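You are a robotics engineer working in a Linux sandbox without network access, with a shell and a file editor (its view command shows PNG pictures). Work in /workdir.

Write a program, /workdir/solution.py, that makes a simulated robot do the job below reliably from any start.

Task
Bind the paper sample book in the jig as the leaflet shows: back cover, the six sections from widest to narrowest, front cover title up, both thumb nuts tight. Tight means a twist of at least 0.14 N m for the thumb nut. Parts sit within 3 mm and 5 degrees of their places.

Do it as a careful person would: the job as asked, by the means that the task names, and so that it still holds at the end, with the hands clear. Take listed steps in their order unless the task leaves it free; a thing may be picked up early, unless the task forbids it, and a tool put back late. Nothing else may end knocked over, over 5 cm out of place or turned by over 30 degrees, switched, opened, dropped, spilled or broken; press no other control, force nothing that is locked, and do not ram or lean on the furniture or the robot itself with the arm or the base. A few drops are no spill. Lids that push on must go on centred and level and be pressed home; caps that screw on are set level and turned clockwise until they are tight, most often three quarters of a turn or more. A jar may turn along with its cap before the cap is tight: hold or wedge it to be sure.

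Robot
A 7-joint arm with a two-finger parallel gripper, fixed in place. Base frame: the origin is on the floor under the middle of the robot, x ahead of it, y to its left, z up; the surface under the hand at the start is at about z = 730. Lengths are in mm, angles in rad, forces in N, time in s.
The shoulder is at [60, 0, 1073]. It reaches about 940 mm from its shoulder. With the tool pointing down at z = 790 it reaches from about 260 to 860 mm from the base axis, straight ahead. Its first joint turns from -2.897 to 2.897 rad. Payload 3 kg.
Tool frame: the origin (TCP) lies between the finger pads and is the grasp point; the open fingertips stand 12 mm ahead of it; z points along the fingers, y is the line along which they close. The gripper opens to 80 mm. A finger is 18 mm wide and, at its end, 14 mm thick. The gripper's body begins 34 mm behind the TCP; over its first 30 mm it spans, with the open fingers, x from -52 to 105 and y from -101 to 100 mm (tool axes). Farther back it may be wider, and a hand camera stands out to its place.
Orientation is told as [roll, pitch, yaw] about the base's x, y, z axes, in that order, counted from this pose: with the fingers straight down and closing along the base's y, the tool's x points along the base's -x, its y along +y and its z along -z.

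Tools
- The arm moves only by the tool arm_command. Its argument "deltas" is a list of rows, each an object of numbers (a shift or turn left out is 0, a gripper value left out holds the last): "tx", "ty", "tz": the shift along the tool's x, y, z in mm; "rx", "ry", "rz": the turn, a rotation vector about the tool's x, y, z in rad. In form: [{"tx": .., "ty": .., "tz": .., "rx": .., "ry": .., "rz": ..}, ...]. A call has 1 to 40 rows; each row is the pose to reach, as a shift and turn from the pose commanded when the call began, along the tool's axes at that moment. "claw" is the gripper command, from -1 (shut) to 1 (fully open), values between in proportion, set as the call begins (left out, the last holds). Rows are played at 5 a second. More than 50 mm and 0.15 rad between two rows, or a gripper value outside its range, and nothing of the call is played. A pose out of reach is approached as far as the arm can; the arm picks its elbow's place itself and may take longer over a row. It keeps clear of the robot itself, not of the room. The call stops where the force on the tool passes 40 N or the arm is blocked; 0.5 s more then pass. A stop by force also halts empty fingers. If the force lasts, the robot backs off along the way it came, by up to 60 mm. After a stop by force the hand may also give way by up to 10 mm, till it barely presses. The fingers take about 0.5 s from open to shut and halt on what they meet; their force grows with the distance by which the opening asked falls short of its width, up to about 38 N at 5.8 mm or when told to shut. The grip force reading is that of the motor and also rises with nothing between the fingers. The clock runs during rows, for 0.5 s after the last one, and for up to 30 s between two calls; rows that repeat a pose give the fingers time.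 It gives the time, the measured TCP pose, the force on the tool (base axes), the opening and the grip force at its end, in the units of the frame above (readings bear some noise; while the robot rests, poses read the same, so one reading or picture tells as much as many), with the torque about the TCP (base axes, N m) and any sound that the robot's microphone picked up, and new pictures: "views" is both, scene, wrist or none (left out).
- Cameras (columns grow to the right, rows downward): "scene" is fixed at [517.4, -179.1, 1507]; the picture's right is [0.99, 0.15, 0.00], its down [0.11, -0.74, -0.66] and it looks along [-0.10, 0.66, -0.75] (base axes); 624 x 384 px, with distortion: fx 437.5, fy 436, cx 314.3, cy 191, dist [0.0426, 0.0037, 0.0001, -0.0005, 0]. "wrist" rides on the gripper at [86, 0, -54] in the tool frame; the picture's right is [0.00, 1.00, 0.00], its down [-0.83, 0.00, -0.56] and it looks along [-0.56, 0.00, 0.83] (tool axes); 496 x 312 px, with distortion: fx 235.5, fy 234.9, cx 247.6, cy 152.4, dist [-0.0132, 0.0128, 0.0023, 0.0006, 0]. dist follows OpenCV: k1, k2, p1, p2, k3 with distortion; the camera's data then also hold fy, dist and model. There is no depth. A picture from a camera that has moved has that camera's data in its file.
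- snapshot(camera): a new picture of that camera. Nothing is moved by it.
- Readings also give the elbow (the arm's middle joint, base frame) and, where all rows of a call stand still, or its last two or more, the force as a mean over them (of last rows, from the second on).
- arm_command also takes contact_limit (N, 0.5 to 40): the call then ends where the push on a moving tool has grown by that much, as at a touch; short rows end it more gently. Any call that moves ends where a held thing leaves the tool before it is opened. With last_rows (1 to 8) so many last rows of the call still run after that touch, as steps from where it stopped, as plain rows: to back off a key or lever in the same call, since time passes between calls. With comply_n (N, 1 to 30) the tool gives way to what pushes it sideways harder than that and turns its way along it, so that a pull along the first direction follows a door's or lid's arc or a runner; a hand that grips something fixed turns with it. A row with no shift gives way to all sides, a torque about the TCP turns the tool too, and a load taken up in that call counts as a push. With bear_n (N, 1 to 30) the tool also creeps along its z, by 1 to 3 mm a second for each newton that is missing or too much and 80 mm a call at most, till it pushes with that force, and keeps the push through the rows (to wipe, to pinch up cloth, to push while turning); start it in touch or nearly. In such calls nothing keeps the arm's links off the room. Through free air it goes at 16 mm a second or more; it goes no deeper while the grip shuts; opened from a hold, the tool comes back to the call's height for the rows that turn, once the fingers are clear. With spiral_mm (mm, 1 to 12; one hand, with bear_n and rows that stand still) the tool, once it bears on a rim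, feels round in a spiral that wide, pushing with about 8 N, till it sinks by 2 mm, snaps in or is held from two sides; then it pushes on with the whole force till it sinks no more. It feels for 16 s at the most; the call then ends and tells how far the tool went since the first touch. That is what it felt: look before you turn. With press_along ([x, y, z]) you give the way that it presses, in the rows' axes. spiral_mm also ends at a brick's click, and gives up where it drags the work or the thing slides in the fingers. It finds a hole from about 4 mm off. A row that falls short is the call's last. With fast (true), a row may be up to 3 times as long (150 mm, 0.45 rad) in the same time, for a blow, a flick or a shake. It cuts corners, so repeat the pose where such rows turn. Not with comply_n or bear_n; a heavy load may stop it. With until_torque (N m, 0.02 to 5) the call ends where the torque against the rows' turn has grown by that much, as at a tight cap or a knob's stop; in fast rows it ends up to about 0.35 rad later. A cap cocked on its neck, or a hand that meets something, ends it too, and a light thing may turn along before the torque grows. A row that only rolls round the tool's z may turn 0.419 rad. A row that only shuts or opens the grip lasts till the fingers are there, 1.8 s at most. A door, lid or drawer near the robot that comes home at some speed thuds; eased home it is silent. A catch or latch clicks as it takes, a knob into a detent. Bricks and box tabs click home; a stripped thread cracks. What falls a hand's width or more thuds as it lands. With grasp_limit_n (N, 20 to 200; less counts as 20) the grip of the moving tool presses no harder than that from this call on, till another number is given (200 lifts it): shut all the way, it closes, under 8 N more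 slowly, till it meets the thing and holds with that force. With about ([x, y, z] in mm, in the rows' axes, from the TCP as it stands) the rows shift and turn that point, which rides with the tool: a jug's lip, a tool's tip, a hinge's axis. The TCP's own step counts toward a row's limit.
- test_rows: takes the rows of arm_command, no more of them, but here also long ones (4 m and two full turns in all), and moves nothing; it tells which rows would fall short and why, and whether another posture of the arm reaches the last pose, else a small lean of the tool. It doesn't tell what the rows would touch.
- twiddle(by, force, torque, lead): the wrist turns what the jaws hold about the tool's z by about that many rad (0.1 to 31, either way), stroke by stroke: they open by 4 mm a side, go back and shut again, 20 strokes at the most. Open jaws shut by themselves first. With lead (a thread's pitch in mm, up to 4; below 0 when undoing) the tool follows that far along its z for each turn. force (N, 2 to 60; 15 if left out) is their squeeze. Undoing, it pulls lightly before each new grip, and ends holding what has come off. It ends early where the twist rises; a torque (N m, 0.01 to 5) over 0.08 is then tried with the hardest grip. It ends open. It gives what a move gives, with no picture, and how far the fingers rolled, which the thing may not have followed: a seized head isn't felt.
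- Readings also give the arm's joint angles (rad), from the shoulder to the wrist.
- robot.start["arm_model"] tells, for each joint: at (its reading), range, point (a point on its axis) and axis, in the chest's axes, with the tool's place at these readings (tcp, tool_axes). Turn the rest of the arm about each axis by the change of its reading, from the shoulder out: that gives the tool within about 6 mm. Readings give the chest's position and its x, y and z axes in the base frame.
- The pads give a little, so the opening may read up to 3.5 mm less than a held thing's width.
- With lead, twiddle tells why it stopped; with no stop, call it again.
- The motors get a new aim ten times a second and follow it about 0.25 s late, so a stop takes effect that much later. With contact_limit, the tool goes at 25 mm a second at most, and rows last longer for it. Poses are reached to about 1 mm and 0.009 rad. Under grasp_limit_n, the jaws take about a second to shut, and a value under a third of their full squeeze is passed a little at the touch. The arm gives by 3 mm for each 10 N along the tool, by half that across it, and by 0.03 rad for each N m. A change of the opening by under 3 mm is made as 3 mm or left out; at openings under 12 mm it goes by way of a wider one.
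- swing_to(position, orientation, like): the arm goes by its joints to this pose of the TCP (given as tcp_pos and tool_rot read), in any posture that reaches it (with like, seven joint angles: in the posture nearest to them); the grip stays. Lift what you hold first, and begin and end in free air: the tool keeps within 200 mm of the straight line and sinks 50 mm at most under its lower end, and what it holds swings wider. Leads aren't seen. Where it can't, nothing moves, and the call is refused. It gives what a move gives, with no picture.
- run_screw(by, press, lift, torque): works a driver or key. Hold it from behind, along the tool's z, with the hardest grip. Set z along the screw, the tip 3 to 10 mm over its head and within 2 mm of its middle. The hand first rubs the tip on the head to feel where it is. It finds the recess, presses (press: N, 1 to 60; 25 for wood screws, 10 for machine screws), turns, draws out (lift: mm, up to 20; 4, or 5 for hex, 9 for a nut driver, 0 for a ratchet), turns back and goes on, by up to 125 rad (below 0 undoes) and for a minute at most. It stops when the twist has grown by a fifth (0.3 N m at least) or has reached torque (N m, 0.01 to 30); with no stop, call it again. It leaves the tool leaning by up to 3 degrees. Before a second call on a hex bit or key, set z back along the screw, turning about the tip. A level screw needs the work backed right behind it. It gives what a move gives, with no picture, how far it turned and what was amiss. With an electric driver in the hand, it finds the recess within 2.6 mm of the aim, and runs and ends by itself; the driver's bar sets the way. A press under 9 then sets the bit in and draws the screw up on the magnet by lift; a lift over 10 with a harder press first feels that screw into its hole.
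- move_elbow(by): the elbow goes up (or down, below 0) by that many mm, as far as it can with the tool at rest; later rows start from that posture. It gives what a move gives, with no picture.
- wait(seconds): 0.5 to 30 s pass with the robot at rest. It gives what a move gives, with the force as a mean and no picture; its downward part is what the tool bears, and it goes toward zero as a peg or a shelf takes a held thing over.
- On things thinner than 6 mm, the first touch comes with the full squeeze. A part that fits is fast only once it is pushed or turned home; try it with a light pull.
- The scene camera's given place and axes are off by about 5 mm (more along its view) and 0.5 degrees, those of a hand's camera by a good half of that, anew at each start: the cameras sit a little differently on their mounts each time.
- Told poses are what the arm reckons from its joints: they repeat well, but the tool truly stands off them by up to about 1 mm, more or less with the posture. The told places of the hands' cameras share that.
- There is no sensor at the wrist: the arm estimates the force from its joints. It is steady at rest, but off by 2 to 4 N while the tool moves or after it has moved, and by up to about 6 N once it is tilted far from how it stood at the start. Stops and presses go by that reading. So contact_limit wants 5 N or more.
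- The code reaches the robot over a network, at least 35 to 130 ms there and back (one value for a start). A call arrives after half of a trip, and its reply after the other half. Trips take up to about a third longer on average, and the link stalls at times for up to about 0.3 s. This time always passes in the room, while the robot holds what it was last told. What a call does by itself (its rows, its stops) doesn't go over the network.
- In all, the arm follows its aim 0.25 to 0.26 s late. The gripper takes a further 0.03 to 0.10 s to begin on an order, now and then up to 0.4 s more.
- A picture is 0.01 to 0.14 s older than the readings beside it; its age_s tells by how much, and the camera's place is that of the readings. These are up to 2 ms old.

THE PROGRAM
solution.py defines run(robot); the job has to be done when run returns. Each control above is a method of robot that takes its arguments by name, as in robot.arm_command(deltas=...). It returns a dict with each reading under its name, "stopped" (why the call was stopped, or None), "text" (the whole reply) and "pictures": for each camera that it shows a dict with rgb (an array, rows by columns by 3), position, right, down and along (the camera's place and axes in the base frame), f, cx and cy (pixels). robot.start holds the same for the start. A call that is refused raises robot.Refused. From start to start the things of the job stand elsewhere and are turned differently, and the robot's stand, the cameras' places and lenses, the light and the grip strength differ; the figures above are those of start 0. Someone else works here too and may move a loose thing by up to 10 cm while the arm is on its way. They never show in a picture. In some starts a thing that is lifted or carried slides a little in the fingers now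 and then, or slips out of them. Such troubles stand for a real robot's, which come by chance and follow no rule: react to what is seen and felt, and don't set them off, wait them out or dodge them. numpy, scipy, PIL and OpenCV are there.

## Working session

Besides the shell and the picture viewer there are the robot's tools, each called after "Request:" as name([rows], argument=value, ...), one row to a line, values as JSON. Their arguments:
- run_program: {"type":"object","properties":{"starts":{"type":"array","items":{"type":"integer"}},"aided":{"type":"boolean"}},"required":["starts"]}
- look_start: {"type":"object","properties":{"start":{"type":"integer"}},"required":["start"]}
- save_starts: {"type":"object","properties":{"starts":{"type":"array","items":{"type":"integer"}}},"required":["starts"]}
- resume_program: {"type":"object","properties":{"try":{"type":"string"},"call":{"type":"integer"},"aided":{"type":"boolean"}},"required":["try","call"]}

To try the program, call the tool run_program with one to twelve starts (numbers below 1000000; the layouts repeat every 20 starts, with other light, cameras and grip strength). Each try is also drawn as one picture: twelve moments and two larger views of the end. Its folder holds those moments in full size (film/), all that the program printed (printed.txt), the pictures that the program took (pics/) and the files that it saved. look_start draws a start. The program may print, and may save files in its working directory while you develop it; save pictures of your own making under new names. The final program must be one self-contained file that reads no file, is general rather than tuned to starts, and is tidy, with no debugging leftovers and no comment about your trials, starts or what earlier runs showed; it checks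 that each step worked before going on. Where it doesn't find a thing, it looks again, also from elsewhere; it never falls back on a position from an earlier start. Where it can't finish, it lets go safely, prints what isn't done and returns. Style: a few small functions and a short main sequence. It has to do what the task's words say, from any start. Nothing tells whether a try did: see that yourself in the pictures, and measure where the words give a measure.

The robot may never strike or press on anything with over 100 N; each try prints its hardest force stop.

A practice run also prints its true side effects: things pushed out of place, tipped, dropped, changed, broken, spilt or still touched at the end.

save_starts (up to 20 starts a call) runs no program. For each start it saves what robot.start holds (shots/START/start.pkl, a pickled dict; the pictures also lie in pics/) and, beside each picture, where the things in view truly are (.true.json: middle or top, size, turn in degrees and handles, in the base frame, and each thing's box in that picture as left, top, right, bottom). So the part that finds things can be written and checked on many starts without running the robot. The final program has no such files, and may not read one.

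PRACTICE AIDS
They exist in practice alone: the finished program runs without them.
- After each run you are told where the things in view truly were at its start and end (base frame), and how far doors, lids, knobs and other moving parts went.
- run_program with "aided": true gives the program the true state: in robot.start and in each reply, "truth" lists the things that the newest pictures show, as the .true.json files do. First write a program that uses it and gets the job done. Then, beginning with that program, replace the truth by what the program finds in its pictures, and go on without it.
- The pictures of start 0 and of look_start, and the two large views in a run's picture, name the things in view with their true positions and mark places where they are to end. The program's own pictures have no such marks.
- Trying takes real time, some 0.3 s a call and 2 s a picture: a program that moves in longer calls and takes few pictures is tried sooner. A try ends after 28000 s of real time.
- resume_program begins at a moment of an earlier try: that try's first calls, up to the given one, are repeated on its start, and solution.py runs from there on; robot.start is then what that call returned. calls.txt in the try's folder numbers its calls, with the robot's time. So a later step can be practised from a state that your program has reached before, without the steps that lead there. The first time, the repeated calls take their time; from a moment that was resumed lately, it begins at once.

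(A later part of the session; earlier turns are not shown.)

```bash
cd /workdir; cat src/a_vision.py
```

```text
"""Binds the paper sample book: back cover, six sections, front cover, two thumb nuts.

Parts are found by colour and then measured by fitting their outlines to wrist pictures.
Poses are 4 x 4 frames with z up. A part's origin is the middle of its underside, and its y points to the spine.
"""
from dataclasses import dataclass

import cv2
import numpy as np
from numpy.linalg import inv, norm
from scipy.ndimage import gaussian_filter1d
from scipy.spatial.transform import Rotation

TABLE, BOARD_TOP, JIG_FLOOR, RAIL_TOP = 730.0, 739.0, 744.0, 749.0
POST_X, POST_Y, POST_TIP = 40.0, 20.0, 53.0
BOOK_HEIGHT = 44.0
SPINE_TO_HOLE = 9.0
LEAFLET_LEAN = 0.49

SHOULDER = np.array([60.0, 0.0, 0.0])
REACH = 786.0  # from the shoulder's axis, with the hand upright
TRAVEL_Z = 830.0  # held parts pass over the posts
CAMERA = np.array([-86.2, 0.0, 54.2])  # in the hand's frame
FINGERTIP = 12.5
FINGER_ROOM = 24.0
LEANS = -0.42, 0.85  # how far the hand can lean either way, close to a surface
TORQUE = 0.25
TRIES = 8

# how far a guessed pose may be off, along and about its own axes
LYING = [2.5, 2.5, 0.6, 0.003, 0.003, 0.03]
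TUMBLED = [4.0, 4.0, 8.0, 0.15, 0.08, 0.04]
ROLLED = [4.0, 4.0, 8.0, 0.001, 0.001, 0.25]
STANDING = [1.2, 1.2, 0.2, 0.001, 0.001, 0.01]
SEATED = [1.2, 1.2, 1.0, 0.01, 0.01, 0.01]
IN_HAND = [3.0, 1.0, 1.5, 0.01, 0.05, 0.015]
NUT_IN_HAND = [3.0, 0.5, 0.1, 0.003, 0.02, 0.001]

# hue, half its range, least and most saturation, least and most brightness
COLOURS = {
    "blue": (206, 14, 0.42, 2, 0.2, 2),
    "green": (114, 28, 0.33, 2, 0.1, 2),
    "yellow": (56, 15, 0.46, 2, 0.15, 2),
    "orange": (27, 15, 0.6, 2, 0.2, 2),
    "pink": (308, 46, 0.22, 0.62, 0.25, 2),
    "red": (2, 12, 0.56, 2, 0.15, 2),
    "navy": (225, 24, 0.18, 0.58, -1, 0.6),
    "brass": (43, 18, 0.56, 2, 0.12, 2),
}
# where the leaflet shows each colour: across from its middle, and up from its foot
LEAFLET_PRINTS = {"blue": (53, 235), "green": (151, 235), "yellow": (-148, 150), "orange": (-47, 150),
                  "pink": (53, 151), "red": (154, 152), "navy": (-48, 224)}


class Setback(Exception):
    """A step went wrong and may be tried again."""


class Unfinished(Exception):
    """The job can't go on."""


# Geometry

def pose(x=0.0, y=0.0, z=0.0, yaw=0.0):
    c, s = np.cos(yaw), np.sin(yaw)
    return np.array([[c, -s, 0, x], [s, c, 0, y], [0, 0, 1, z], [0, 0, 0, 1.0]])


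def nudge(step):
    """The motion given by a shift and a rotation vector."""
    motion = pose(*step[:3])
    motion[:3, :3] = cv2.Rodrigues(np.array(step[3:], float))[0]
    return motion


def step_to(start, end):
    motion = inv(start) @ end
    return np.r_[motion[:3, 3], Rotation.from_matrix(motion[:3, :3]).as_rotvec()]


def pitch(angle):
    return nudge([0, 0, 0, 0, angle, 0])


def up(frame, height):
    return pose(z=height) @ frame


def carry(frame, points):
    return points @ frame[:3, :3].T + frame[:3, 3]


def wrap(angle):
    return (angle + np.pi) % (2 * np.pi) - np.pi


def ways_round(count):
    return np.arange(count) * 2 * np.pi / count


def heading(frame):
    return np.arctan2(-frame[0, 1], frame[1, 1])


def levelled(frame, z):
    return pose(*frame[:2, 3], z, heading(frame))


def tilt(frame):
    return norm(frame[:2, 2])


def polar(frame):
    """Distance and bearing from the shoulder's axis."""
    x, y, _ = frame[:3, 3] - SHOULDER
    return np.hypot(x, y), np.arctan2(y, x)


def facing(radius, bearing, z):
    return pose(*SHOULDER[:2], z, bearing) @ pose(radius)


def twist(hand):
    """How far the last joint is from the middle of its range."""
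    return wrap(heading(hand) - polar(hand)[1] - np.pi / 4)


def box(x0, x1, y0, y1, z0, z1):
    return np.array([(x, y, z) for x in (x0, x1) for y in (y0, y1) for z in (z0, z1)], float)


def patch(half_x, half_y, cell=1):
    x, y = np.meshgrid(np.arange(-half_x, half_x + cell / 2, cell), np.arange(-half_y, half_y + cell / 2, cell))
    return np.dstack([x, y, np.zeros_like(x)])


def lathe(x, y, *rings, sides=24):
    a = ways_round(sides)
    return np.vstack([np.c_[x + r * np.cos(a), y + r * np.sin(a), np.full(sides, z)] for r, z in rings])


# The things

@dataclass(eq=False)
class Feature:
    """Convex solids whose joint outline shows in pictures; a hole has the colour on its outside."""
    solids: list
    colour: str
    hole: bool = False
    weight: float = 1.0


@dataclass(eq=False)
class Part:
    name: str
    colour: str
    length: float
    width: float
    height: float
    features: list
    tips: float = 0.0  # the height of the fingertips that hold it
    turns: int = 1  # how many ways round a guess at its pose has to be tried
    upward: tuple = (0, 0, 1)  # where its proper top side faces

    @property
    def least_span(self):
        return min(self.length, self.width)

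    @property
    def body(self):
        return box(-self.length / 2, self.length / 2, -self.width / 2, self.width / 2, 0, self.height)

    @property
    def top(self):
        """Points all over the top face."""
        x, y = np.meshgrid(*[np.linspace(-size / 2, size / 2, int(size / 8) + 2) for size in (self.length, self.width)])
        return np.c_[x.ravel(), y.ravel(), np.full(x.size, 0 if self is JIG else self.height)]


def plate(name, colour, length, width, height):
    holes = [lathe(x, width / 2 - SPINE_TO_HOLE, (3.65, height)) for x in (-POST_X, POST_X)]
    part = Part(name, colour, length, width, height, [], tips=1 - height / 2, turns=2)
    part.features = [Feature([part.body], colour), Feature(holes, colour, True, 2)]
    return part


def posts(above, places=((-POST_X, POST_Y), (POST_X, POST_Y))):
    rods = [lathe(x, y, (3, above), (3, POST_TIP - 1.2), (2, POST_TIP), sides=12) for x, y in places]
    return Part("posts", "brass", 6, 6, POST_TIP, [Feature(rods, "brass")])


def fallen_nut(angle, tips):
    """A nut that has tipped over by an angle, with its origin under the middle of its rim."""
    lying = pitch(-angle) @ pose(z=-8.2)
    rim, foot = lathe(0, 0, (9.7, 3.5), (9.7, 13)), lathe(0, 0, (6, 0), (6, 3.5))
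    lying = up(lying, -carry(lying, np.vstack([rim, foot]))[:, 2].min())
    features = [Feature([carry(lying, rim), carry(lying, foot)], "brass")]
    if abs(np.cos(angle)) > 0.5:
        features.append(Feature([carry(lying, lathe(0, 0, (3.2, 13 * (np.cos(angle) > 0))))], "brass", True))
    length, _, height = np.ptp(np.vstack(features[0].solids), axis=0)
    return Part("thumb nut", "brass", length, 20, height, features, tips, 8 if np.sin(angle) > 0.5 else 1, lying[:3, 2])


BACK = plate("back cover", "navy", 134, 58, 4)
BACK.features[1] = posts(BACK.height).features[0]
FRONT = plate("front cover", "navy", 134, 32, 4)
FRONT.features.append(Feature([box(-28.5, 28.5, -11.4, 11.4, 4, 4)], "navy", True))
SECTIONS = [plate(f"{colour} section", colour, 130, 56 - 4 * i, 6)
            for i, colour in enumerate(("blue", "green", "yellow", "orange", "pink", "red"))]
LAYERS = [BACK, *SECTIONS, FRONT]
NUT = Part("thumb nut", "brass", 20, 20, 13, tips=2.5, features=[
    Feature([lathe(0, 0, (9.7, 2.5), (9.7, 13))], "brass"), Feature([lathe(0, 0, (3.2, 13))], "brass", True)])
NUT_TILTED, NUT_ON_SIDE, NUT_OVER = fallen_nut(0.72, 2.5), fallen_nut(np.pi / 2, 3.0), fallen_nut(np.pi, 0.8)
NUTS = [NUT, NUT_TILTED, NUT_ON_SIDE, NUT_OVER]
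JIG = Part("jig", "dark", 170, 94, 4.5, [Feature(
    [bar * (sx, sy, 1) for sx in (1, -1) for sy in (1, -1)
     for bar in (box(35.3, 74.55, 29.7, 36.4, 0.5, 4.5), box(67.8, 74.55, 12.25, 36.4, 0.5, 4.5))], "dark")])


def place_of(part):
    """A layer's pose in the book."""
    level = sum(layer.height for layer in LAYERS[:LAYERS.index(part)])
    return pose(0, (BACK.width - part.width) / 2, level)


def on_leaflet(across, upward):
    return across, upward * np.sin(LEAFLET_LEAN), upward * np.cos(LEAFLET_LEAN)


# Seeing

def first(match):
    return match[0]


def ramp(value, soft):
    return np.clip(0.5 + value / soft, 0, 1)


def sample(image, pixels, how=cv2.INTER_LINEAR):
    pixels = pixels.astype(np.float32)
    return cv2.remap(image, pixels[..., 0], pixels[..., 1], how)


class View:
    """A picture with its camera's frame; `hidden` lists solids that block the sight."""

    def __init__(self, picture, mount=np.eye(4), hidden=()):
        self.picture, self.mount, self.hidden = picture, mount, list(hidden)
        self.rgb = picture["rgb"].astype(np.float32)
        self.told = pose(*picture["position"])
        self.told[:3, :3] = np.array([picture[k] for k in ("right", "down", "along")]).T
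        self.frame = self.told @ mount
        self.free = np.zeros(self.rgb.shape[:2], np.float32)
        self.free[3:-3, 3:-3] = 1
        for solid in hidden:
            cv2.fillConvexPoly(self.free, cv2.convexHull(self.project(solid).astype(np.int32)), 0)
        self.maps = {}

    def without(self, solids):
        return View(self.picture, self.mount, self.hidden + list(solids))

    def project(self, points, frame=None):
        frame, lens = self.frame if frame is None else frame, self.picture
        local = (points - frame[:3, 3]) @ frame[:3, :3]
        x, y = np.moveaxis(np.clip(local[..., :2] / np.maximum(local[..., 2:], 1), -30, 30), -1, 0)
        k1, k2, p1, p2, k3 = lens.get("dist", np.zeros(5))
        r2 = np.minimum(x * x + y * y, 2)
        gain = 1 + r2 * (k1 + r2 * (k2 + r2 * k3))
        bent = np.stack([x * gain + 2 * p1 * x * y + p2 * (r2 + 2 * x * x),
                         y * gain + 2 * p2 * x * y + p1 * (r2 + 2 * y * y)], -1)
        return bent * (lens["f"], lens.get("fy", lens["f"])) + (lens["cx"], lens["cy"])

    def likeness(self, colour):
        """How well each pixel matches a colour, from 0 to 1."""
        if colour not in self.maps:
            smooth = cv2.GaussianBlur(self.rgb, (0, 0), 1.0 if colour == "navy" else 0.5)
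            hue, sat, val = cv2.split(cv2.cvtColor(smooth / 255, cv2.COLOR_RGB2HSV))
            sat += 0.6 * np.maximum(val - 0.6, 0)  # highlights are washed out
            if colour == "dark":
                like = ramp(0.6 - val / (cv2.dilate(val, np.ones((15, 15))) + 0.02), 0.4)
            else:
                middle, span, s0, s1, v0, v1 = COLOURS[colour]
                like = (ramp(span - abs((hue - middle + 180) % 360 - 180), 8) * ramp(sat - s0, 0.16)
                        * ramp(s1 - sat, 0.16) * ramp(val - v0, 0.1) * ramp(v1 - val, 0.1))
            self.maps[colour] = like
        return self.maps[colour]


def find_leaflet(view, ahead):
    """Matches the leaflet's coloured prints near the frame `ahead`. Returns a score and the middle of its foot."""
    blurred = {c: cv2.GaussianBlur(view.likeness(c) * view.free, (0, 0), 2) for c in LEAFLET_PRINTS}
    best = 0.0, ahead
    for reach, cell, swing in ((300, 8, 0.8), (16, 2, 0.06)):
        middle, grid = best[1], patch(reach, reach, cell)
        for yaw in np.linspace(-swing, swing, 33):
            frame = middle @ pose(yaw=yaw)
            score = np.mean([sample(blurred[c], view.project(carry(frame, grid + on_leaflet(u + k, h - k / 4))))
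                             for c, (u, h) in LEAFLET_PRINTS.items() for k in (-20, 0, 20)], 0)
            i = np.unravel_index(score.argmax(), score.shape)
            best = max(best, (score[i], frame @ pose(*grid[i])), key=first)
    return best


def template(part, yaw, cell):
    """Weights that reward the part's colour on its top face and punish it round about."""
    reach = int((np.hypot(part.length, part.width) / 2 + 10) / cell)
    u, v = np.meshgrid(*[np.arange(-reach, reach + 1) * cell] * 2)
    x, y = abs(u * np.cos(yaw) + v * np.sin(yaw)), abs(v * np.cos(yaw) - u * np.sin(yaw))
    beyond = np.maximum(x - part.length / 2, y - part.width / 2)
    if part is NUT:
        beyond = np.hypot(x, y) - part.width / 2
    inside, around = beyond < 0, (beyond > 2) & (beyond < 10)
    if part is FRONT:
        label = (x < 28) & (y < 11)
        inside, around = inside & ~label, around | label
    if part is JIG:
        inside = (x > 35) & (x < 74) & (y > 12) & (y < 36.5) & ((x > 67.5) | (y > 29.5))
        around = (beyond < -3) & ~inside
    return (inside / inside.sum() - around / around.sum()).astype(np.float32)


def has_colours(view, part, where):
    """Whether a layer shows its colour at an end and in the middle, where only the front cover has a label."""
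    spots = [view.project(carry(where, patch(8, 8) + (x, 0, part.height))) for x in (0, -54, 54)]
    middle, *ends = [sample(view.likeness(part.colour), pixels).mean() > 0.45 for pixels in spots]
    return any(ends) and middle != (part is FRONT)


def candidates(views, part, middle, reach, z, count):
    """The best matches of a part lying flat at height z, within `reach` of `middle`: (score, pose)."""
    cell = 1.5 if part is NUT else 2.5
    steps = np.arange(-reach - part.length / 2 - 12, reach + part.length / 2 + 12, cell)
    x, y = np.meshgrid(middle[0, 3] + steps, middle[1, 3] + steps)
    plane = np.dstack([x, y, np.full_like(x, z + part.height)])
    like = sum(sample(view.likeness(part.colour) * view.free, view.project(plane)) for view in views)
    like /= np.maximum(sum(sample(view.free, view.project(plane)) for view in views), 1)
    yaws = [0.0] if part is NUT else np.linspace(0, np.pi, 45, endpoint=False)
    scores = np.array([cv2.filter2D(like, -1, template(part, yaw, cell), borderType=cv2.BORDER_CONSTANT)
                       for yaw in yaws])
    best = np.where(np.hypot(x - middle[0, 3], y - middle[1, 3]) <= reach, scores.max(0), -1)
    found = []
    while len(found) < count and best.max() > 0.2:
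        i = np.unravel_index(best.argmax(), best.shape)
        found.append((best[i], pose(x[i], y[i], z, yaws[scores[:, i[0], i[1]].argmax()])))
        best[np.hypot(x - x[i], y - y[i]) < part.length / 2 + 5] = -1
    return found


def outline(view, part, where):
    """Points on the visible outline (part's frame), their normals in the picture and their features."""
    points, normals, owners = [], [], []
    for index, feature in enumerate(part.features):
        corners = [view.project(carry(where, solid)).astype(np.float32) for solid in feature.solids]
        hulls = [cv2.convexHull(c, returnPoints=False)[:, 0] for c in corners]
        filled = np.zeros_like(view.free)
        for pixels, hull in zip(corners, hulls):
            cv2.fillConvexPoly(filled, np.round(pixels[hull] * 16).astype(np.int32), 1, shift=4)
        for solid, pixels, hull in zip(feature.solids, corners, hulls):
            for a, b in zip(hull, np.roll(hull, -1)):
                run = pixels[b] - pixels[a]
                size = max(float(np.hypot(*run)), 1e-3)
                count = int(np.clip(size / 3.5, 1, 150))
                along = (np.arange(count)[:, None] + 0.5) / count
                on_edge = solid[a] + along * (solid[b] - solid[a])
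                normal = np.array([run[1], -run[0]]) / size
                spots = view.project(carry(where, on_edge))[None]
                seen = (sample(view.free, spots) > 0.99) & (sample(filled, spots + 2.5 * normal) < 0.5)
                points += list(on_edge[seen[0]])
                normals += [-normal if feature.hole else normal] * seen.sum()
                owners += [index] * seen.sum()
    return np.reshape(points, (-1, 3)), np.reshape(normals, (-1, 2)), np.array(owners, int)


def edge_profiles(view, part, pixels, normals, owners, offsets):
    """Along each normal: the size of the colour step, and how much it looks like the part's edge."""
    spots = pixels[:, None] + offsets[:, None] * normals[:, None]
    sideways = (normals[:, ::-1] * (1, -1))[:, None]
    colours = np.mean([sample(view.rgb, spots + k * sideways, cv2.INTER_CUBIC) for k in (-0.8, 0, 0.8)], 0)
    step = norm(gaussian_filter1d(colours, 2.5, axis=1, order=1), axis=2) * 4
    trust = step / (step + 2 + 0.04 * colours.max(2))
    for index, feature in enumerate(part.features):
        own = owners == index
        if own.any():
            inner = sample(view.likeness(feature.colour), spots[own] - 2 * normals[own, None])
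            outer = sample(view.likeness(feature.colour), spots[own] + 2 * normals[own, None])
            trust[own] *= (0.3 + 0.7 * inner) * (1 - 0.4 * outer)
    return step, trust


class Evidence:
    """What one view shows along the outline of a part at a supposed pose."""

    def __init__(self, view, part, where, reach):
        points, normals, self.owners = outline(view, part, where)
        self.pixels = view.project(carry(where, points))
        self.offsets = np.arange(-reach - 2, reach + 2.01, 0.25)
        self.weights = np.array([feature.weight for feature in part.features])[self.owners]
        sizes = [0.1] * 3 + [0.001] * 3
        tiny = [nudge(step) for step in np.diag(sizes)]
        moved = [view.project(carry(where @ t, points)) for t in tiny]
        moved += [view.project(carry(where, points), view.frame @ t) for t in tiny]
        self.slopes = ((np.array(moved) - self.pixels) * normals).sum(2).T / (sizes * 2)
        self.step = self.trust = np.zeros((0, len(self.offsets)))
        if len(points):
            self.step, self.trust = edge_profiles(view, part, self.pixels, normals, self.owners, self.offsets)
        self.trust[:, 1:-1] *= (self.step[:, 1:-1] >= self.step[:, :-2]) & (self.step[:, 1:-1] > self.step[:, 2:])
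        self.trust[:, abs(self.offsets) > reach] = 0

    def agreement(self, trials, blur):
        """For each trial motion of the part, the edge strength that its outline would lie on."""
        strength = gaussian_filter1d(self.trust, 4 * blur, axis=1) * 10 * blur
        cells = np.clip((trials @ self.slopes[:, :6].T - self.offsets[0]) * 4 + 0.5, 0, len(self.offsets) - 1)
        return strength[np.arange(len(strength)), cells.astype(int)] @ self.weights

    def nearest(self, spread):
        """The offset of the most likely edge on each normal, and the trust in it."""
        i = np.clip((self.trust * np.exp(-0.5 * (self.offsets / spread) ** 2)).argmax(1), 1, len(self.offsets) - 2)
        rows = np.arange(len(i))
        a, b, c = (self.step[rows, i + k] for k in (-1, 0, 1))
        fine = np.clip(0.5 * (a - c) / np.minimum(a - 2 * b + c, -1e-6), -0.5, 0.5)
        return self.offsets[i] + 0.25 * fine, self.trust[rows, i]


def coarse_fit(part, where, views, slack):
    """Tries many poses within the slack and returns the one whose outline lies best on edges."""
    evidence = [Evidence(view, part, where, 16) for view in views]
    noise = np.random.default_rng(0).normal(size=(2500, 6)) * slack
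    noise[0] = 0
    best = np.zeros(6)
    for spread, blur in ((1, 1.6), (0.4, 1.0), (0.15, 0.7)):
        trials = best + spread * noise
        merit = sum(e.agreement(trials, blur) for e in evidence)
        best = trials[(merit - 1.5 * ((trials / slack) ** 2).sum(1)).argmax()]
    return best


def fit(part, guess, views, slack, mount_slack=None):
    """Fits a part's outline to the views. Returns its pose and the share of each feature that agrees.

    `slack` is how far the guess may be off along and about its own axes. With `mount_slack`
    the camera's seat on the hand is fitted too, and the views are corrected.
    """
    slack = np.array(slack, float)
    spare = len(part.features)
    prior = 1 / np.r_[slack, [1e-6] * 6 if mount_slack is None else mount_slack, [0.3] * spare] ** 2
    state = np.r_[coarse_fit(part, guess, views, slack), np.zeros(6 + spare)]
    seats = [view.frame for view in views]
    for spread in (2.0, 1.3, 1.0, 0.8) if mount_slack is None else (8, 6, 4, 3, 2, 1.3, 1.0, 0.8):
        evidence = [Evidence(view, part, guess @ nudge(state[:6]), np.ceil(2 * spread)) for view in views]
        owners = np.concatenate([e.owners for e in evidence])
        offsets, trust = np.concatenate([e.nearest(spread) for e in evidence], 1)
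        slopes = np.c_[np.vstack([e.slopes for e in evidence]), np.eye(spare)[owners]]
        weights = trust * np.concatenate([e.weights for e in evidence])
        change, misses = np.zeros_like(state), offsets - state[12:][owners]
        for _ in range(6):
            w = 2 * weights / (1 + ((misses - slopes @ change) / (0.5 * spread)) ** 2)
            change = np.linalg.solve(slopes.T * w @ slopes + np.diag(prior), slopes.T @ (w * misses) - prior * state)
        state += change
        for view, seat in zip(views, seats):
            view.frame = seat @ nudge(state[6:12])
    agrees = (abs(misses - slopes @ change) < 0.8) & (trust > 0.2)
    support = [agrees[owners == i].sum() / max((owners == i).sum(), 12) for i in range(spare)]
    return guess @ nudge(state[:6]), np.array(support)


def recognise(views, part, middle, reach, levels, slacks=(LYING,)):
    """A score and the pose of a part near `middle`, at about one of the levels; None unless the views bear it out."""
    found = [match for z in levels for match in candidates(views, NUT if part in NUTS else part, middle, reach, z, 2)]
    guesses = [guess for _, guess in sorted(found, key=first, reverse=True)
               if part not in LAYERS or any(has_colours(view, part, guess) for view in views)]
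    best = 0.75 if part is JIG else 0.6, None
    for guess in guesses[:4]:
        for turn in ways_round(part.turns):
            where = guess @ pose(yaw=turn)
            for slack in slacks:
                where, support = fit(part, where, views, slack)
            best = max(best, (support.prod() ** (1 / len(support)), where), key=first)
        if best[0] > 0.85:
            break
    return best


def identify(views, part, middle, reach):
    """How the views show a part near `middle`, lying flat or else tumbled: a score, its pose or None, and its shape."""
    levels = {JIG: [JIG_FLOOR], NUT: [BOARD_TOP, TABLE]}.get(part, [RAIL_TOP, BOARD_TOP, TABLE])
    options = [(*recognise(views, part, middle, reach, levels), part)]
    if part is not JIG and options[0][0] < (0.9 if part is NUT else 0.8):
        levels = TABLE + np.arange(0 if part is NUT else 5, 70, 12)
        score, where = recognise(views, part, middle, reach, levels, [TUMBLED] * 2)
        options.append((score - 0.06, where, part))
        if part is NUT:
            options += [(*recognise(views, shape, middle, reach, levels, [ROLLED]), shape) for shape in NUTS]
    return max(options, key=lambda option: (option[1] is not None, option[0]))


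def confirm(part, guess, views, slack):
    """The pose of a part that should be at about `guess`."""
    where, support = fit(part, guess, views, slack)
    if support.min() < 0.3 or support.mean() < 0.5:
        raise Setback(f"the {part.name} can't be seen where it should be")
    return where
```

```bash
cd /workdir; sed -n 1,320p src/b_job.py
```

```text
# Moving

def path(start, goal, step):
    """Poses along a straight line; the hand turns the way that its last joint allows."""
    turn = twist(goal) - twist(start) + wrap(polar(goal)[1] - polar(start)[1])
    begin, end = (step_to(pose(), frame @ pose(yaw=-heading(frame))) for frame in (start, goal))
    change = end - begin
    count = int(max(norm(change[:3]) / step, (abs(turn) + norm(change[3:])) / 0.13)) + 1
    return [nudge(begin + change * t) @ pose(yaw=heading(start) + turn * t) for t in np.arange(1, count + 1) / count]


def misfit(frame, goal):
    """The larger of the sideways errors at two points as far apart as the posts."""
    error = step_to(frame, goal)
    return np.hypot(error[0], abs(error[1]) + POST_X * abs(error[5]))


class Arm:
    """Moves the hand, whose frame has z up and x pointing from the camera to the fingers."""
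    TO_TOOL = np.array([-1, 1, -1, -1, 1, -1])

    def __init__(self, robot):
        self.robot = robot
        self.mount = self.aim = pose()
        self.tint = 1.0
        self.held = self.grip = None
        self.last_seen = {}
        self.read(robot.start, 1)
        self.skew = (robot.start["pictures"]["wrist"]["position"] - carry(self.hand, CAMERA)) * (1, 1, 0)

    @property
    def load(self):
        """The pose of the held part."""
        return self.hand @ self.grip

    def read(self, reply, trust):
        """Takes in a reply, and draws the pose thought to be commanded towards the measured one."""
        self.hand = pose(*reply["tcp_pos"])
        self.hand[:3, :3] = Rotation.from_euler("xyz", reply["tool_rot"]).as_matrix()
        self.opening = reply["gripper_width"]
        self.sag = abs(carry(inv(facing(*polar(self.hand), 0)), np.array(reply["elbow"]))[1])
        self.aim = self.aim @ nudge(step_to(self.aim, self.hand) * (1 if reply["stopped"] else trust))
        if self.held:
            self.last_seen[self.held.name] = self.load
            if self.opening < self.held.least_span - 5:
                lost, self.held = self.held, None
                raise Setback(f"the {lost.name} slipped out of the fingers")
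        return reply["stopped"]

    def play(self, frames, trust=0.6, **options):
        rows = [dict(zip(("tx", "ty", "tz", "rx", "ry", "rz"), (step_to(self.aim, frame) * self.TO_TOOL).tolist()))
                for frame in frames]
        try:
            reply = self.robot.arm_command(deltas=rows, **options)
        except self.robot.Refused as refusal:
            raise Setback(refusal) from refusal
        self.aim = frames[-1]
        return self.read(reply, trust)

    def move(self, goal, step=40.0, **options):
        """Goes straight to the goal. Returns why it was stopped, if it was."""
        for _ in range(3):
            frames = path(self.aim, goal, step)
            stopped = self.play(frames[:40], **options)
            if stopped or len(frames) <= 40:
                break
        return stopped

    def settle(self, goal, tolerance=2.0, step=40.0):
        """Goes to the goal through free air and corrects what is left over."""
        for _ in range(4):
            if self.move(goal, step):
                raise Setback("the hand was stopped on its way")
            if misfit(self.hand, goal) < tolerance and abs(self.hand[2, 3] - goal[2, 3]) < 1 + tolerance:
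                return
        if norm(step_to(self.hand, goal)[:3]) > 5:
            raise Setback("a place is out of reach")

    def travel(self, goal, tolerance=3.0):
        """Goes up, across and down, and keeps the elbow from sagging sideways."""
        if self.aim[2, 3] < TRAVEL_Z - 8:
            self.move(up(self.aim, TRAVEL_Z - self.aim[2, 3]), 20)
        if self.sag > 70:
            self.read(self.robot.move_elbow(by=300), 0.6)
        if goal[2, 3] < TRAVEL_Z - 8:
            self.settle(up(goal, TRAVEL_Z - goal[2, 3]), 5)
        self.settle(goal, tolerance)

    def lower(self, depth, step=0.8, axis=np.array([0, 0, 1])):
        """Goes down the axis until the hand meets something. Returns how much of the depth is left."""
        bottom = self.hand[:3, 3] @ axis - depth
        for _ in range(5):
            stopped = self.move(pose(*-depth * axis) @ self.aim, step, contact_limit=6)
            before, depth = depth, self.hand[:3, 3] @ axis - bottom
            if not stopped or depth > before - 0.7:
                break
        return depth

    def feel_in(self):
        """Feels round for the opening that the held part has missed, and pushes it in."""
        self.play([self.aim] * 2, 1, bear_n=6, spiral_mm=2.5)

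    def open(self, width, rise=0.0):
        self.held = None
        if abs(self.opening - width) > 1:
            self.play([up(self.aim, rise)] * 2, claw=float(np.clip(width / 40 - 1, -1, 1)))

    def close_on(self, part, where):
        self.play([self.aim] * 2, claw=-1.0, grasp_limit_n=25)
        if not part.least_span - 4 < self.opening < part.width + 4:
            raise Setback(f"the fingers missed the {part.name}")
        self.held, self.grip = part, inv(self.hand) @ where
        self.grip[1, 3] = 0

    def look(self):
        gap = self.opening / 2
        finger = np.vstack([box(-10, 10, gap - 1.5, gap + 15, -13, 12), box(-12, 12, gap + 6, gap + 27, 30, 36)])
        picture = self.robot.snapshot(camera="wrist")["pictures"]["wrist"]
        picture = {**picture, "rgb": picture["rgb"] / self.tint, "position": picture["position"] - self.skew}
        return View(picture, self.mount, [carry(self.hand, finger * (1, side, 1)) for side in (1, -1)])

    def look_twice(self, hand, apart):
        """Two views from either side of a pose of the open hand, which together tell heights."""
        views = []
        for side in sorted((apart / 2, -apart / 2), key=lambda y: abs(y - (inv(hand) @ self.aim)[1, 3])):
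            self.travel(hand @ pose(y=side), 6)
            self.open(80)
            views.append(self.look())
        return views


# The job

def grasp_pose(part, where, along=0.0, turn=0.0, lean=0.0):
    """The hand across a part, with the fingertips just under a plate or just over what a nut lies on."""
    return where @ pose(along, 0, part.tips + 9 * abs(np.sin(lean)), np.pi + turn) @ pitch(lean) @ pose(z=FINGERTIP)


def righting(nut, grip):
    """How far up a held nut's top can be turned by leaning the hand, and that lean."""
    return max(((pitch(lean) @ grip)[2, :3] @ nut.upward, lean) for lean in np.linspace(*LEANS, 9))


def on_rails(where):
    return abs(where[2, 3] - RAIL_TOP) + 50 * tilt(where) < 3


def covers(part, where, points):
    return (abs(carry(inv(where), points)[:, :2]) < (part.length / 2, part.width / 2)).all(1).any()


class Bench:
    """Knows where things are, and takes them."""
    HAND = [box(-31, 31, -101, 101, 34, 64), box(-62, 52, -55, 55, 50, 80), box(-105, -62, -28, 28, 34, 80)]

    def __init__(self, arm):
        self.arm = arm
        eye = View(arm.robot.start["pictures"]["scene"]).frame
        self.middle = pose(*eye[:3, 3] + eye[:3, 2] * (TABLE - eye[2, 3]) / eye[2, 2])
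        self.overviews = []
        self.leaflet, self.leaflet_score = None, 0.35
        self.last_seen = arm.last_seen
        self.loose = [*LAYERS, NUT]
        self.standing = np.zeros((0, 3))  # points on the jig and the book
        self.rest = None  # a free place on the rails to set a part down
        self.blocked = []  # hand poses at which the fingers met something
        self.chance = np.random.default_rng(0)

    def overview(self, *swings):
        """Looks over the table from high up, and notes where the leaflet stands."""
        radius, bearing = polar(self.middle)
        self.overviews = []
        for swing in swings:
            self.arm.travel(facing(np.clip(radius - 170, 350, 560), bearing + swing, TABLE + 280) @ pitch(-0.25), 10)
            self.arm.open(80)
            self.overviews.append(self.arm.look())
            score, foot = find_leaflet(self.overviews[-1], facing(radius + 180, bearing, TABLE) @ pose(yaw=-np.pi / 2))
            if score > self.leaflet_score:
                self.leaflet, self.leaflet_score = foot, score

    def allows(self, hand):
        """Whether the hand can be there without stretching the arm or touching the leaflet."""
        if self.leaflet is not None:
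            x, y, z = carry(inv(self.leaflet) @ hand, np.vstack(self.HAND)).T
            if x.min() < 230 and x.max() > -230 and (y - z * np.tan(LEAFLET_LEAN)).max() > -15:
                return False
        return polar(hand @ pose(z=200))[0] <= REACH

    def fits(self, hand, opening, part):
        """Whether the hand, at a part, keeps clear of the table and of all else that is known."""
        others = [carry(self.last_seen[other.name], other.top) for other in self.loose
                  if other.name != part.name and other.name in self.last_seen]
        table = patch(110, 110, 5).reshape(-1, 3) + (*hand[:2, 3], TABLE)
        points = carry(inv(hand), np.vstack([self.standing, table, *others]))
        fingers = [box(-11, 11, opening / 2 - 1, opening / 2 + 15, 3.5 - FINGERTIP, 34) * (1, s, 1) for s in (1, -1)]
        touches = [((points > solid.min(0)) & (points < solid.max(0) + (0, 0, 99))).all(1).any()
                   for solid in self.HAND + fingers]
        return self.allows(hand) and abs(twist(hand)) < 2.6 and not any(touches)

    def hints(self, part, z):
        """Places where the part may be: where it was, then what overviews from several sides show."""
        if part.name in self.last_seen:
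            yield self.last_seen[part.name]
        for swings, count in (((), 2), ((0.0,), 3), ((0.3, -0.3), 4), ((-0.7, 0.7), 4), ((0.15, -0.15), 6)):
            if swings:
                self.overview(*swings)
            found = [match for view in self.overviews for match in candidates([view], part, self.middle, 520, z, 6)]
            yield from [where for _, where in sorted(found, key=first, reverse=True) if 330 < polar(where)[0] < 930
                        and (self.leaflet is None or (inv(self.leaflet) @ where)[1, 3] < 0)][:count]
            if count == 3:
                yield self.middle

    def look_around(self, spot, heights=(TRAVEL_Z,)):
        """Views of a spot from all four sides, as far as there is room."""
        views = []
        for yaw in (-np.pi / 2, 0, np.pi / 2, np.pi):
            for hand in filter(self.allows, [facing(*polar(spot), z) @ pose(yaw=yaw) @ pose(10) for z in heights]):
                self.arm.travel(hand, 5)
                views.append(self.arm.look())
        return views

    def find(self, part, hidden=()):
        """Searches for a part. Returns its shape as it lies, its pose and the views that show it."""
        visited = []
        for hint in self.hints(part, {JIG: JIG_FLOOR, NUT: BOARD_TOP}.get(part, RAIL_TOP)):
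            if any(norm(hint[:2, 3] - other[:2, 3]) < 40 for other in visited[-4:]):
                continue
            visited.append(hint)
            radius, bearing = polar(hint)
            reach = 130 if self.leaflet is None else np.clip(-(inv(self.leaflet) @ hint)[1, 3], 40, 130)
            views = self.arm.look_twice(facing(min(radius - 60, 760), bearing, TABLE + 160), 80)
            views = [view.without(hidden) for view in views]
            score, where, shape = identify(views, part, hint, reach)
            if part is not JIG and (where is None or part is NUT and (score < 0.9 or shape is not NUT)):
                views += [view.without(hidden) for view in self.look_around(hint if where is None else where)]
                score, where, shape = identify(views, part, hint, reach)
            if where is not None and (part is not NUT or score > 0.72):
                self.last_seen[part.name] = where
                return shape, where, views
        raise Unfinished(f"the {part.name} can't be found")

    def neighbours(self, part, where, views):
        """Notes the other loose parts that the views show near a part. Returns the layers among them, with their poses."""
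        found = [(other, *recognise(views, other, where, 170, [BOARD_TOP if other is NUT else RAIL_TOP]))
                 for other in self.loose if other is not part]
        found = [(other, there) for other, score, there in found if score > (0.75 if other is NUT else 0.6)]
        self.last_seen.update((other.name, there) for other, there in found)
        return [(other, there) for other, there in found if other is not NUT]

    def make_room(self, part, where, views, least=None):
        """Draws a part nearer, by `least` or until the hand can take it, after whatever lies in its way.

        Returns whether anything was moved.
        """
        yaw = wrap(polar(where)[1] + np.pi - heading(where))
        yaw = np.copysign(np.pi / 2, yaw) if abs(np.sin(yaw)) > 0.45 else yaw  # along the rails, if it can be
        homeward = levelled(where, where[2, 3]) @ pose(yaw=yaw)
        shifted = [pose(*homeward[:3, 0] * distance) for distance in range(0, 160, 2)]
        fingers = carry(where, np.array([(x, y, 0) for x in (-10, 10) for y in np.linspace(-1, 1, 9)])
                        * (1, part.width / 2 + FINGER_ROOM, 0))
        others = self.neighbours(part, where, views) if on_rails(where) else []
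        ahead = [(other, there) for other, there in others if (inv(homeward) @ there)[0, 3] > 0]
        behind = [(other, there) for other, there in others if (inv(homeward) @ there)[0, 3] <= 0]
        if least is None:
            hand = grasp_pose(part, levelled(where, where[2, 3]))
            least = 2 * next((i for i, shift in enumerate(shifted) if self.allows(shift @ hand)
                              and not any(covers(*other, carry(shift, fingers)) for other in behind)), 0)
            least += 5 * (least > 0)
        swept = np.vstack([carry(shift, fingers) for shift in shifted[:least // 2 + 1]])
        blocking = [other for other in ahead if covers(*other, swept)]
        if blocking:
            other, there = min(blocking, key=lambda other: (inv(homeward) @ other[1])[0, 3])
            needed = 2 * next((i for i, shift in enumerate(shifted) if not covers(other, shift @ there, swept)), 0)
            self.make_room(*self.find(other), needed + 3)
        if least:
            self.draw(part, where, homeward[:3, 0] * least)
        return bool(least or blocking)

    def draw(self, part, where, shift):
        """Slides a part under the fingertips. The hand leans towards the robot if it can, which reaches farther."""
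        top = where @ pose(z=part.height)
        across = wrap(2 * (heading(where) - polar(where)[1] - np.pi / 2)) / 2
        turns = (np.clip(across, -0.9, 0.15), *np.arange(-0.4, -6, -0.4))
        hands = [facing(*polar(top), top[2, 3]) @ pose(yaw=np.pi + turn) @ pitch(lean) @ pose(-15 * lean, 0, FINGERTIP)
                 for turn in turns for lean in (0.6, 0.3, 0)]
        hand = next((h for h in hands if all(self.fits(pose(*shift * k) @ h, 0, part) for k in (0, 1))), None)
        if hand is None:
            raise Setback(f"there is no room to reach the {part.name}")
        self.arm.travel(up(hand, 55))
        self.arm.open(40 if hand is hands[0] and tilt(where) < 0.03 and part in LAYERS else 0)
        if misfit(confirm(part, where, [self.arm.look()], LYING), where) > 6:
            raise Setback(f"the {part.name} has moved")
        self.arm.settle(up(hand, 25), step=15)
        if self.arm.lower(19, 4) > 3 or not 1.5 < self.arm.lower(12) < 11:
            raise Setback(f"the fingertips missed the {part.name}")
        down = -self.arm.aim[2, :3] * Arm.TO_TOOL[:3]
        self.arm.move(pose(*shift) @ self.arm.aim, 6, bear_n=7, press_along=down.tolist())
        self.arm.move(up(self.arm.aim, 20), 10)
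        self.last_seen[part.name] = pose(*shift) @ where
        self.blocked.clear()

    def way_out(self, part, where, target):
        """A slide for a part that the fingers can't get round: down its slope, or else to where there is room."""
        if tilt(where) > 0.06:
            return np.r_[where[:2, 2] / tilt(where), 0] * 45
        walls = self.standing[self.standing[:, 2] > where[2, 3] + 2]
        for distance in (30, 55):
            for yaw in self.chance.permutation(ways_round(12)):
                shift = pose(yaw=yaw)[:3, 0] * distance
                clear = not any(covers(part, pose(*shift * k) @ where, walls) for k in (0.3, 0.6, 1))
                if clear and self.choose_grasp(part, pose(*shift) @ where, target):
                    return shift
        raise Setback(f"there is no room round the {part.name}")

    def grasps(self, part, where, target):
        """Ways to hold a part, as arguments of grasp_pose, the best first."""
        turns = ways_round({NUT: 8, NUT_OVER: 8, NUT_ON_SIDE: 4}.get(part, 2))
        turns = sorted(turns, key=lambda turn: max(abs(twist(grasp_pose(part, f, 0, turn))) for f in (where, target)))
```

```bash
cd /workdir; sed -n 320,620p src/b_job.py
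```

```text
        turns = sorted(turns, key=lambda turn: max(abs(twist(grasp_pose(part, f, 0, turn))) for f in (where, target)))
        alongs = (0, 25, -25, 50, -50) if part in LAYERS else (0, 5, -5)
        ways = [(along, turn, lean) for along in alongs for lean in (0, 0.15, -0.15, 0.3, -0.3, 0.55) for turn in turns]
        if part in (NUT_TILTED, NUT_ON_SIDE):
            ways.sort(key=lambda way: -min(righting(part, inv(grasp_pose(part, pose(), *way)))[0], 0.83))
        if part is NUT_OVER and norm(where[:2, 3] - self.rest[:2, 3]) < 40:
            ways = [(0, heading(self.rest) - heading(where) + yaw, LEANS[0]) for yaw in (np.pi / 2, -np.pi / 2)] + ways
        return ways

    def choose_grasp(self, part, where, target):
        """The best way to hold a part for which there is room, or None."""
        for grasp in self.grasps(part, where, target):
            hand = grasp_pose(part, where, *grasp)
            fresh = all(abs(hand[:3, 1] @ other[:3, 1]) < 0.9 or norm(hand[:3, 3] - other[:3, 3]) > part.length / 5
                        for other in self.blocked)
            if fresh and self.fits(hand, part.width + 12, part):
                return grasp
        return None

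    def pick(self, part, where, grasp):
        arm = self.arm
        arm.travel(up(grasp_pose(part, where, *grasp), 60))
        arm.open(part.width + 12)
        where = confirm(part, where, [arm.look()], LYING if part in LAYERS else [2.5, 2.5, 0.2, 0.001, 0.001, 0.001])
        hand = grasp_pose(part, where, *grasp)
        self.blocked.append(hand)
        arm.settle(hand @ pose(z=16), 0.8, 20)
        if arm.lower(16, 2, hand[:3, 2]) > (1.2 + 0.6 * part.height if part in LAYERS else 2.5):
            raise Setback(f"the fingers can't get down beside the {part.name}")
        arm.close_on(part, where)
        self.blocked.clear()

    def set_down(self):
        """Sets the held part down at the rest; a nut that has fallen over is turned towards upright."""
        arm = self.arm
        hands = [self.rest @ pose(yaw=yaw) @ inv(arm.grip) for yaw in (0, np.pi)]
        if arm.held in NUTS[1:]:
            lean = pitch(righting(arm.held, arm.grip)[1])
            hands = [self.rest @ pose(z=7, yaw=yaw) @ lean @ pose(z=9) for yaw in (np.pi / 2, -np.pi / 2)]
        arm.travel(up(min(hands, key=lambda hand: abs(twist(hand)) + 9 * (not self.allows(hand))), 20))
        arm.lower(34, 2)
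        arm.open(arm.opening + 10, 1.5)

    def take(self, part, target, hidden=()):
        """Picks a part up so that the hand can set it on the target. One that lies awkwardly is first laid better."""
        for _ in range(TRIES):
            shape, where, views = self.find(part, hidden)
            if shape in (NUT, NUT_OVER):
                where = where @ pose(yaw=polar(where)[1] - np.pi / 2 - heading(where))
            if part in LAYERS and self.make_room(part, where, views):
                continue
            grasp = self.choose_grasp(shape, where, target)
            plain = grasp is not None and shape is part and grasp[0] == grasp[2] == 0
            if grasp is None or not plain and self.rest is None:
                self.draw(shape, where, self.way_out(shape, where, target))
                continue
            if self.rest is None or plain and part in LAYERS and on_rails(where):
                self.rest = levelled(where, where[2, 3])
            self.pick(shape, where, grasp)
            if plain and (part is NUT or abs(twist(target @ inv(self.arm.grip))) < 2.6):
                return
            self.set_down()
        raise Setback(f"the {part.name} can't be taken")


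class Book:
    """The jig and what has been put into it."""

    def __init__(self, arm, bench):
        self.arm, self.bench = arm, bench
        self.jig = None
        self.seat = pose()  # the back cover's play in the jig
        self.layers, self.nuts = [], []

    def calibrate(self):
        """Finds the jig, and the wrist camera's true seat from views of it all round."""
        self.bench.overview(0.0)
        _, jig, views = self.bench.find(JIG)
        views += self.bench.look_around(jig, (TRAVEL_Z, JIG_FLOOR + 40))
        jig, support = fit(JIG, levelled(jig, JIG_FLOOR), views, [3, 3, 0.2, 0.002, 0.002, 0.03], [4] * 3 + [0.006] * 3)
        if support[0] < 0.75:
            raise Setback("the views of the jig don't agree")
        view = views[0]
        self.arm.mount = inv(view.told) @ view.frame
        grey = np.median(sample(view.rgb, view.project(carry(jig, patch(30, 25)))), (0, 1))
        self.arm.tint *= grey / grey.mean()
        self.bench.middle = levelled(jig, TABLE)
        self.bench.overview(0.25, -0.25)
        self.jig = min((levelled(jig, JIG_FLOOR) @ pose(yaw=yaw) for yaw in (0, np.pi)),
                       key=lambda jig: abs(wrap(twist(grasp_pose(BACK, jig)) - 0.4)))

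    def prepare(self):
        for _ in range(3):
            self.attempt(self.calibrate)
            if self.jig is not None:
                return
        raise Unfinished("the jig can't be measured")

    def stack(self, layers):
        return [carry(self.jig @ place_of(layer) @ np.diag([1.02, 1.04, 1, 1]), layer.body) for layer in layers]

    def fetch(self, part, target, hidden=()):
        """Has the bench take a part, keeping clear of the jig and the book."""
        points = [JIG.top, *JIG.features[0].solids] + [carry(place_of(layer), layer.top) for layer in self.layers]
        points += BACK.features[1].solids if self.layers else []
        self.bench.standing = carry(self.jig, np.vstack(points))
        self.bench.take(part, target, hidden)

    def look(self, layers):
        """Measures the jig from above, following it if it has been moved. Returns the views."""
        for _ in range(4):
            try:
                views = self.arm.look_twice(self.jig @ pose(-10, 5, 105, np.pi), 70)
                around = [view.without(self.stack(layers)) for view in views]
                self.jig = levelled(confirm(JIG, self.jig, around, STANDING), JIG_FLOOR)
                return views
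            except Setback:
                self.bench.last_seen[JIG.name] = self.jig
                found = levelled(self.bench.find(JIG)[1], JIG_FLOOR)
                self.jig = found @ pose(yaw=np.pi * np.round(wrap(heading(self.jig) - heading(found)) / np.pi))
        raise Unfinished("the jig can't be measured")

    def holds(self, part):
        """Whether the layer lies in its place."""
        views = self.look(self.layers + [part])
        place = self.jig @ place_of(part)
        where, support = fit(part, place, views, SEATED)
        error = step_to(place, where)
        raised = abs(carry(nudge(error), part.body) - part.body)[:, 2].max()
        if support[0] < 0.6 or norm(error[:2]) > 3 or raised > 2.4 or not has_colours(views[0], part, where):
            return False
        if part is BACK:
            self.seat = inv(self.jig) @ levelled(fit(part, place, views, STANDING)[0], JIG_FLOOR)
        return True

    def align(self, landmark, where, offset):
        """Brings the held part to an offset from a landmark, measuring both in the same pictures."""
        arm, part = self.arm, self.arm.held
        for _ in range(5):
            view = arm.look()
            held = confirm(part, arm.load, [view], NUT_IN_HAND if part is NUT else IN_HAND)
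            arm.grip = inv(arm.hand) @ held
            blocked = self.stack(self.layers if landmark is JIG else [])
            blocked += [carry(held, solid) for feature in part.features for solid in feature.solids]
            where = levelled(confirm(landmark, where, [view.without(blocked)], STANDING), where[2, 3])
            if misfit(held, where @ offset) < 0.55 and abs(step_to(held, where @ offset)[2]) < 1.8:
                break
            arm.settle(where @ offset @ inv(arm.grip), 0.45, 10)
        return where

    def lay(self, part):
        """Threads a layer on the posts, or sets the back cover between the stops."""
        arm = self.arm
        place = self.seat @ place_of(part)
        self.fetch(part, self.jig @ place)
        entry = levelled(place, JIG.height if part is BACK else POST_TIP)
        arm.travel(self.jig @ up(entry, 15) @ inv(arm.grip))
        for _ in range(3):
            self.jig = self.align(JIG, self.jig, up(entry, 3))
            if self.sink(JIG_FLOOR + place[2, 3]):
                arm.open(part.width + 8, 1.5)
                return
            arm.move(up(arm.aim, JIG_FLOOR + entry[2, 3] + 8 - arm.load[2, 3]), 5)
        raise Setback(f"the {part.name} won't go in")

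    def sink(self, level):
        """Lowers the held layer until it, or a fingertip, is just over the level. Returns whether it got there."""
        arm = self.arm

        def gap():
            return min(arm.hand[2, 3] - FINGERTIP, arm.load[2, 3]) - level

        caught = arm.lower(min(16, gap() + 0.6)) > 1.8  # past the posts' tips and the shoulders under their threads
        for feel in (True, True, False):
            if not self.kept_grip():
                return False
            if not (feel and caught and gap() > 1.2):
                break
            arm.feel_in()
        if gap() > 5:
            arm.lower(gap() - 3, 3)
        if 1.2 < gap() < 6:
            arm.lower(gap() + 0.6, 0.6)
        return gap() < 1.3

    def kept_grip(self):
        """Whether the held part is still where it was in the fingers, not pushed up or tipped by a post."""
        arm = self.arm
        change = step_to(arm.load, fit(arm.held, arm.load, [arm.look()], IN_HAND)[0])
        arm.grip = arm.grip @ nudge(change)
        return change[2] + POST_X * abs(change[4]) < 3

    def add(self, part):
        for _ in range(TRIES):
            self.attempt(self.lay, part)
            if self.holds(part):
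                self.layers.append(part)
                self.bench.loose.remove(part)
                return
        raise Unfinished(f"the {part.name} isn't in its place")

    def post(self, x):
        return self.jig @ self.seat @ pose(x, POST_Y)

    def start_nut(self, x):
        """Sets a nut over the tip of a post and screws it down. Returns whether it came tight."""
        arm, post = self.arm, self.post(x)
        fastened = [carry(up(self.post(other), BOOK_HEIGHT), NUT.body) for other in self.nuts]
        self.fetch(NUT, post, fastened + self.stack(self.layers))
        post = min((post @ pose(yaw=yaw) for yaw in np.arange(4) * np.pi / 2),
                   key=lambda post: abs(twist(post @ inv(arm.grip)) - 0.4))
        arm.travel(up(post, POST_TIP + 15) @ inv(arm.grip))
        for _ in range(3):
            post = self.align(posts(BOOK_HEIGHT, [(0, 0)]), post, pose(z=POST_TIP + 3))
            arm.lower(9.5, 0.5)
            sunk = JIG_FLOOR + POST_TIP - arm.load[2, 3]
            if 2 < sunk < 5.2:
                return self.tighten(post)
            if sunk <= 2:  # it stands on the tip, which tells how it sits in the fingers
                arm.grip = up(arm.grip, sunk - 0.4)
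            arm.move(up(arm.aim, JIG_FLOOR + POST_TIP + 10 - arm.load[2, 3]), 5)
        raise Setback("the nut won't go on its post")

    def tighten(self, post):
        arm = self.arm
        arm.held = None
        for _ in range(6):
            stopped = arm.read(arm.robot.twiddle(by=12, force=15, torque=TORQUE, lead=1), 1)
            if stopped:
                return "rose to the torque" in stopped
            lowest = grasp_pose(NUT, up(post, BOOK_HEIGHT))[2, 3]
            arm.settle(pose(*post[:2, 3], max(arm.hand[2, 3], lowest), heading(arm.hand)), 0.7)
        return False

    def retighten(self, nut):
        """Goes on with a nut that is on its post."""
        arm = self.arm
        arm.travel(up(grasp_pose(NUT, nut), 14), 1)
        arm.open(NUT.width + 10)
        if arm.lower(14, 2) > 3:
            raise Setback("the fingers can't get down beside the nut")
        return self.tighten(levelled(nut, JIG_FLOOR))

    def nut_on(self, x):
        """The pose of the nut on a post, or None."""
        views = self.look(self.layers)
        nut, support = fit(NUT, up(self.post(x), BOOK_HEIGHT + 2), views, [0.8, 0.8, 3, 0.001, 0.001, 0.001])
        return nut if support.min() > 0.5 else None

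    def fasten(self, x):
        nut = None
        for _ in range(TRIES):
            tight = self.attempt(self.start_nut, x) if nut is None else self.attempt(self.retighten, nut)
            nut = self.nut_on(x)
            if tight and nut is not None and nut[2, 3] < JIG_FLOOR + BOOK_HEIGHT + 2:
                self.nuts.append(x)
                self.bench.last_seen.pop(NUT.name)
                return
        raise Unfinished("a thumb nut isn't tight")

    def attempt(self, step, *arguments):
        """Runs a step. After a setback, the hand puts back what it holds and lets go."""
        try:
            return step(*arguments)
        except Setback as setback:
            print(f"Setback: {setback}")
            self.let_go()
            return None

    def let_go(self):
        arm = self.arm
        try:
            if arm.held:
                return self.bench.set_down()
        except Setback as setback:
            print(f"Setback: {setback}")
        arm.open(min(80, max(arm.opening + 8, 20)))

    def left_to_do(self):
        return [part.name for part in LAYERS[len(self.layers):]] + ["thumb nut"] * (2 - len(self.nuts))


def run(robot):
    arm = Arm(robot)
    book = Book(arm, Bench(arm))
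    try:
        book.prepare()
        for part in LAYERS:
            book.add(part)
        for x in (-POST_X, POST_X):
            book.fasten(x)
        print("The book is bound.")
    except (Unfinished, Setback, robot.Refused) as reason:
        print(f"Stopped: {reason}. Not done: {', '.join(book.left_to_do())}.")
        book.let_go()
    arm.move(up(arm.aim, max(0, TABLE + 200 - arm.aim[2, 3])))
```

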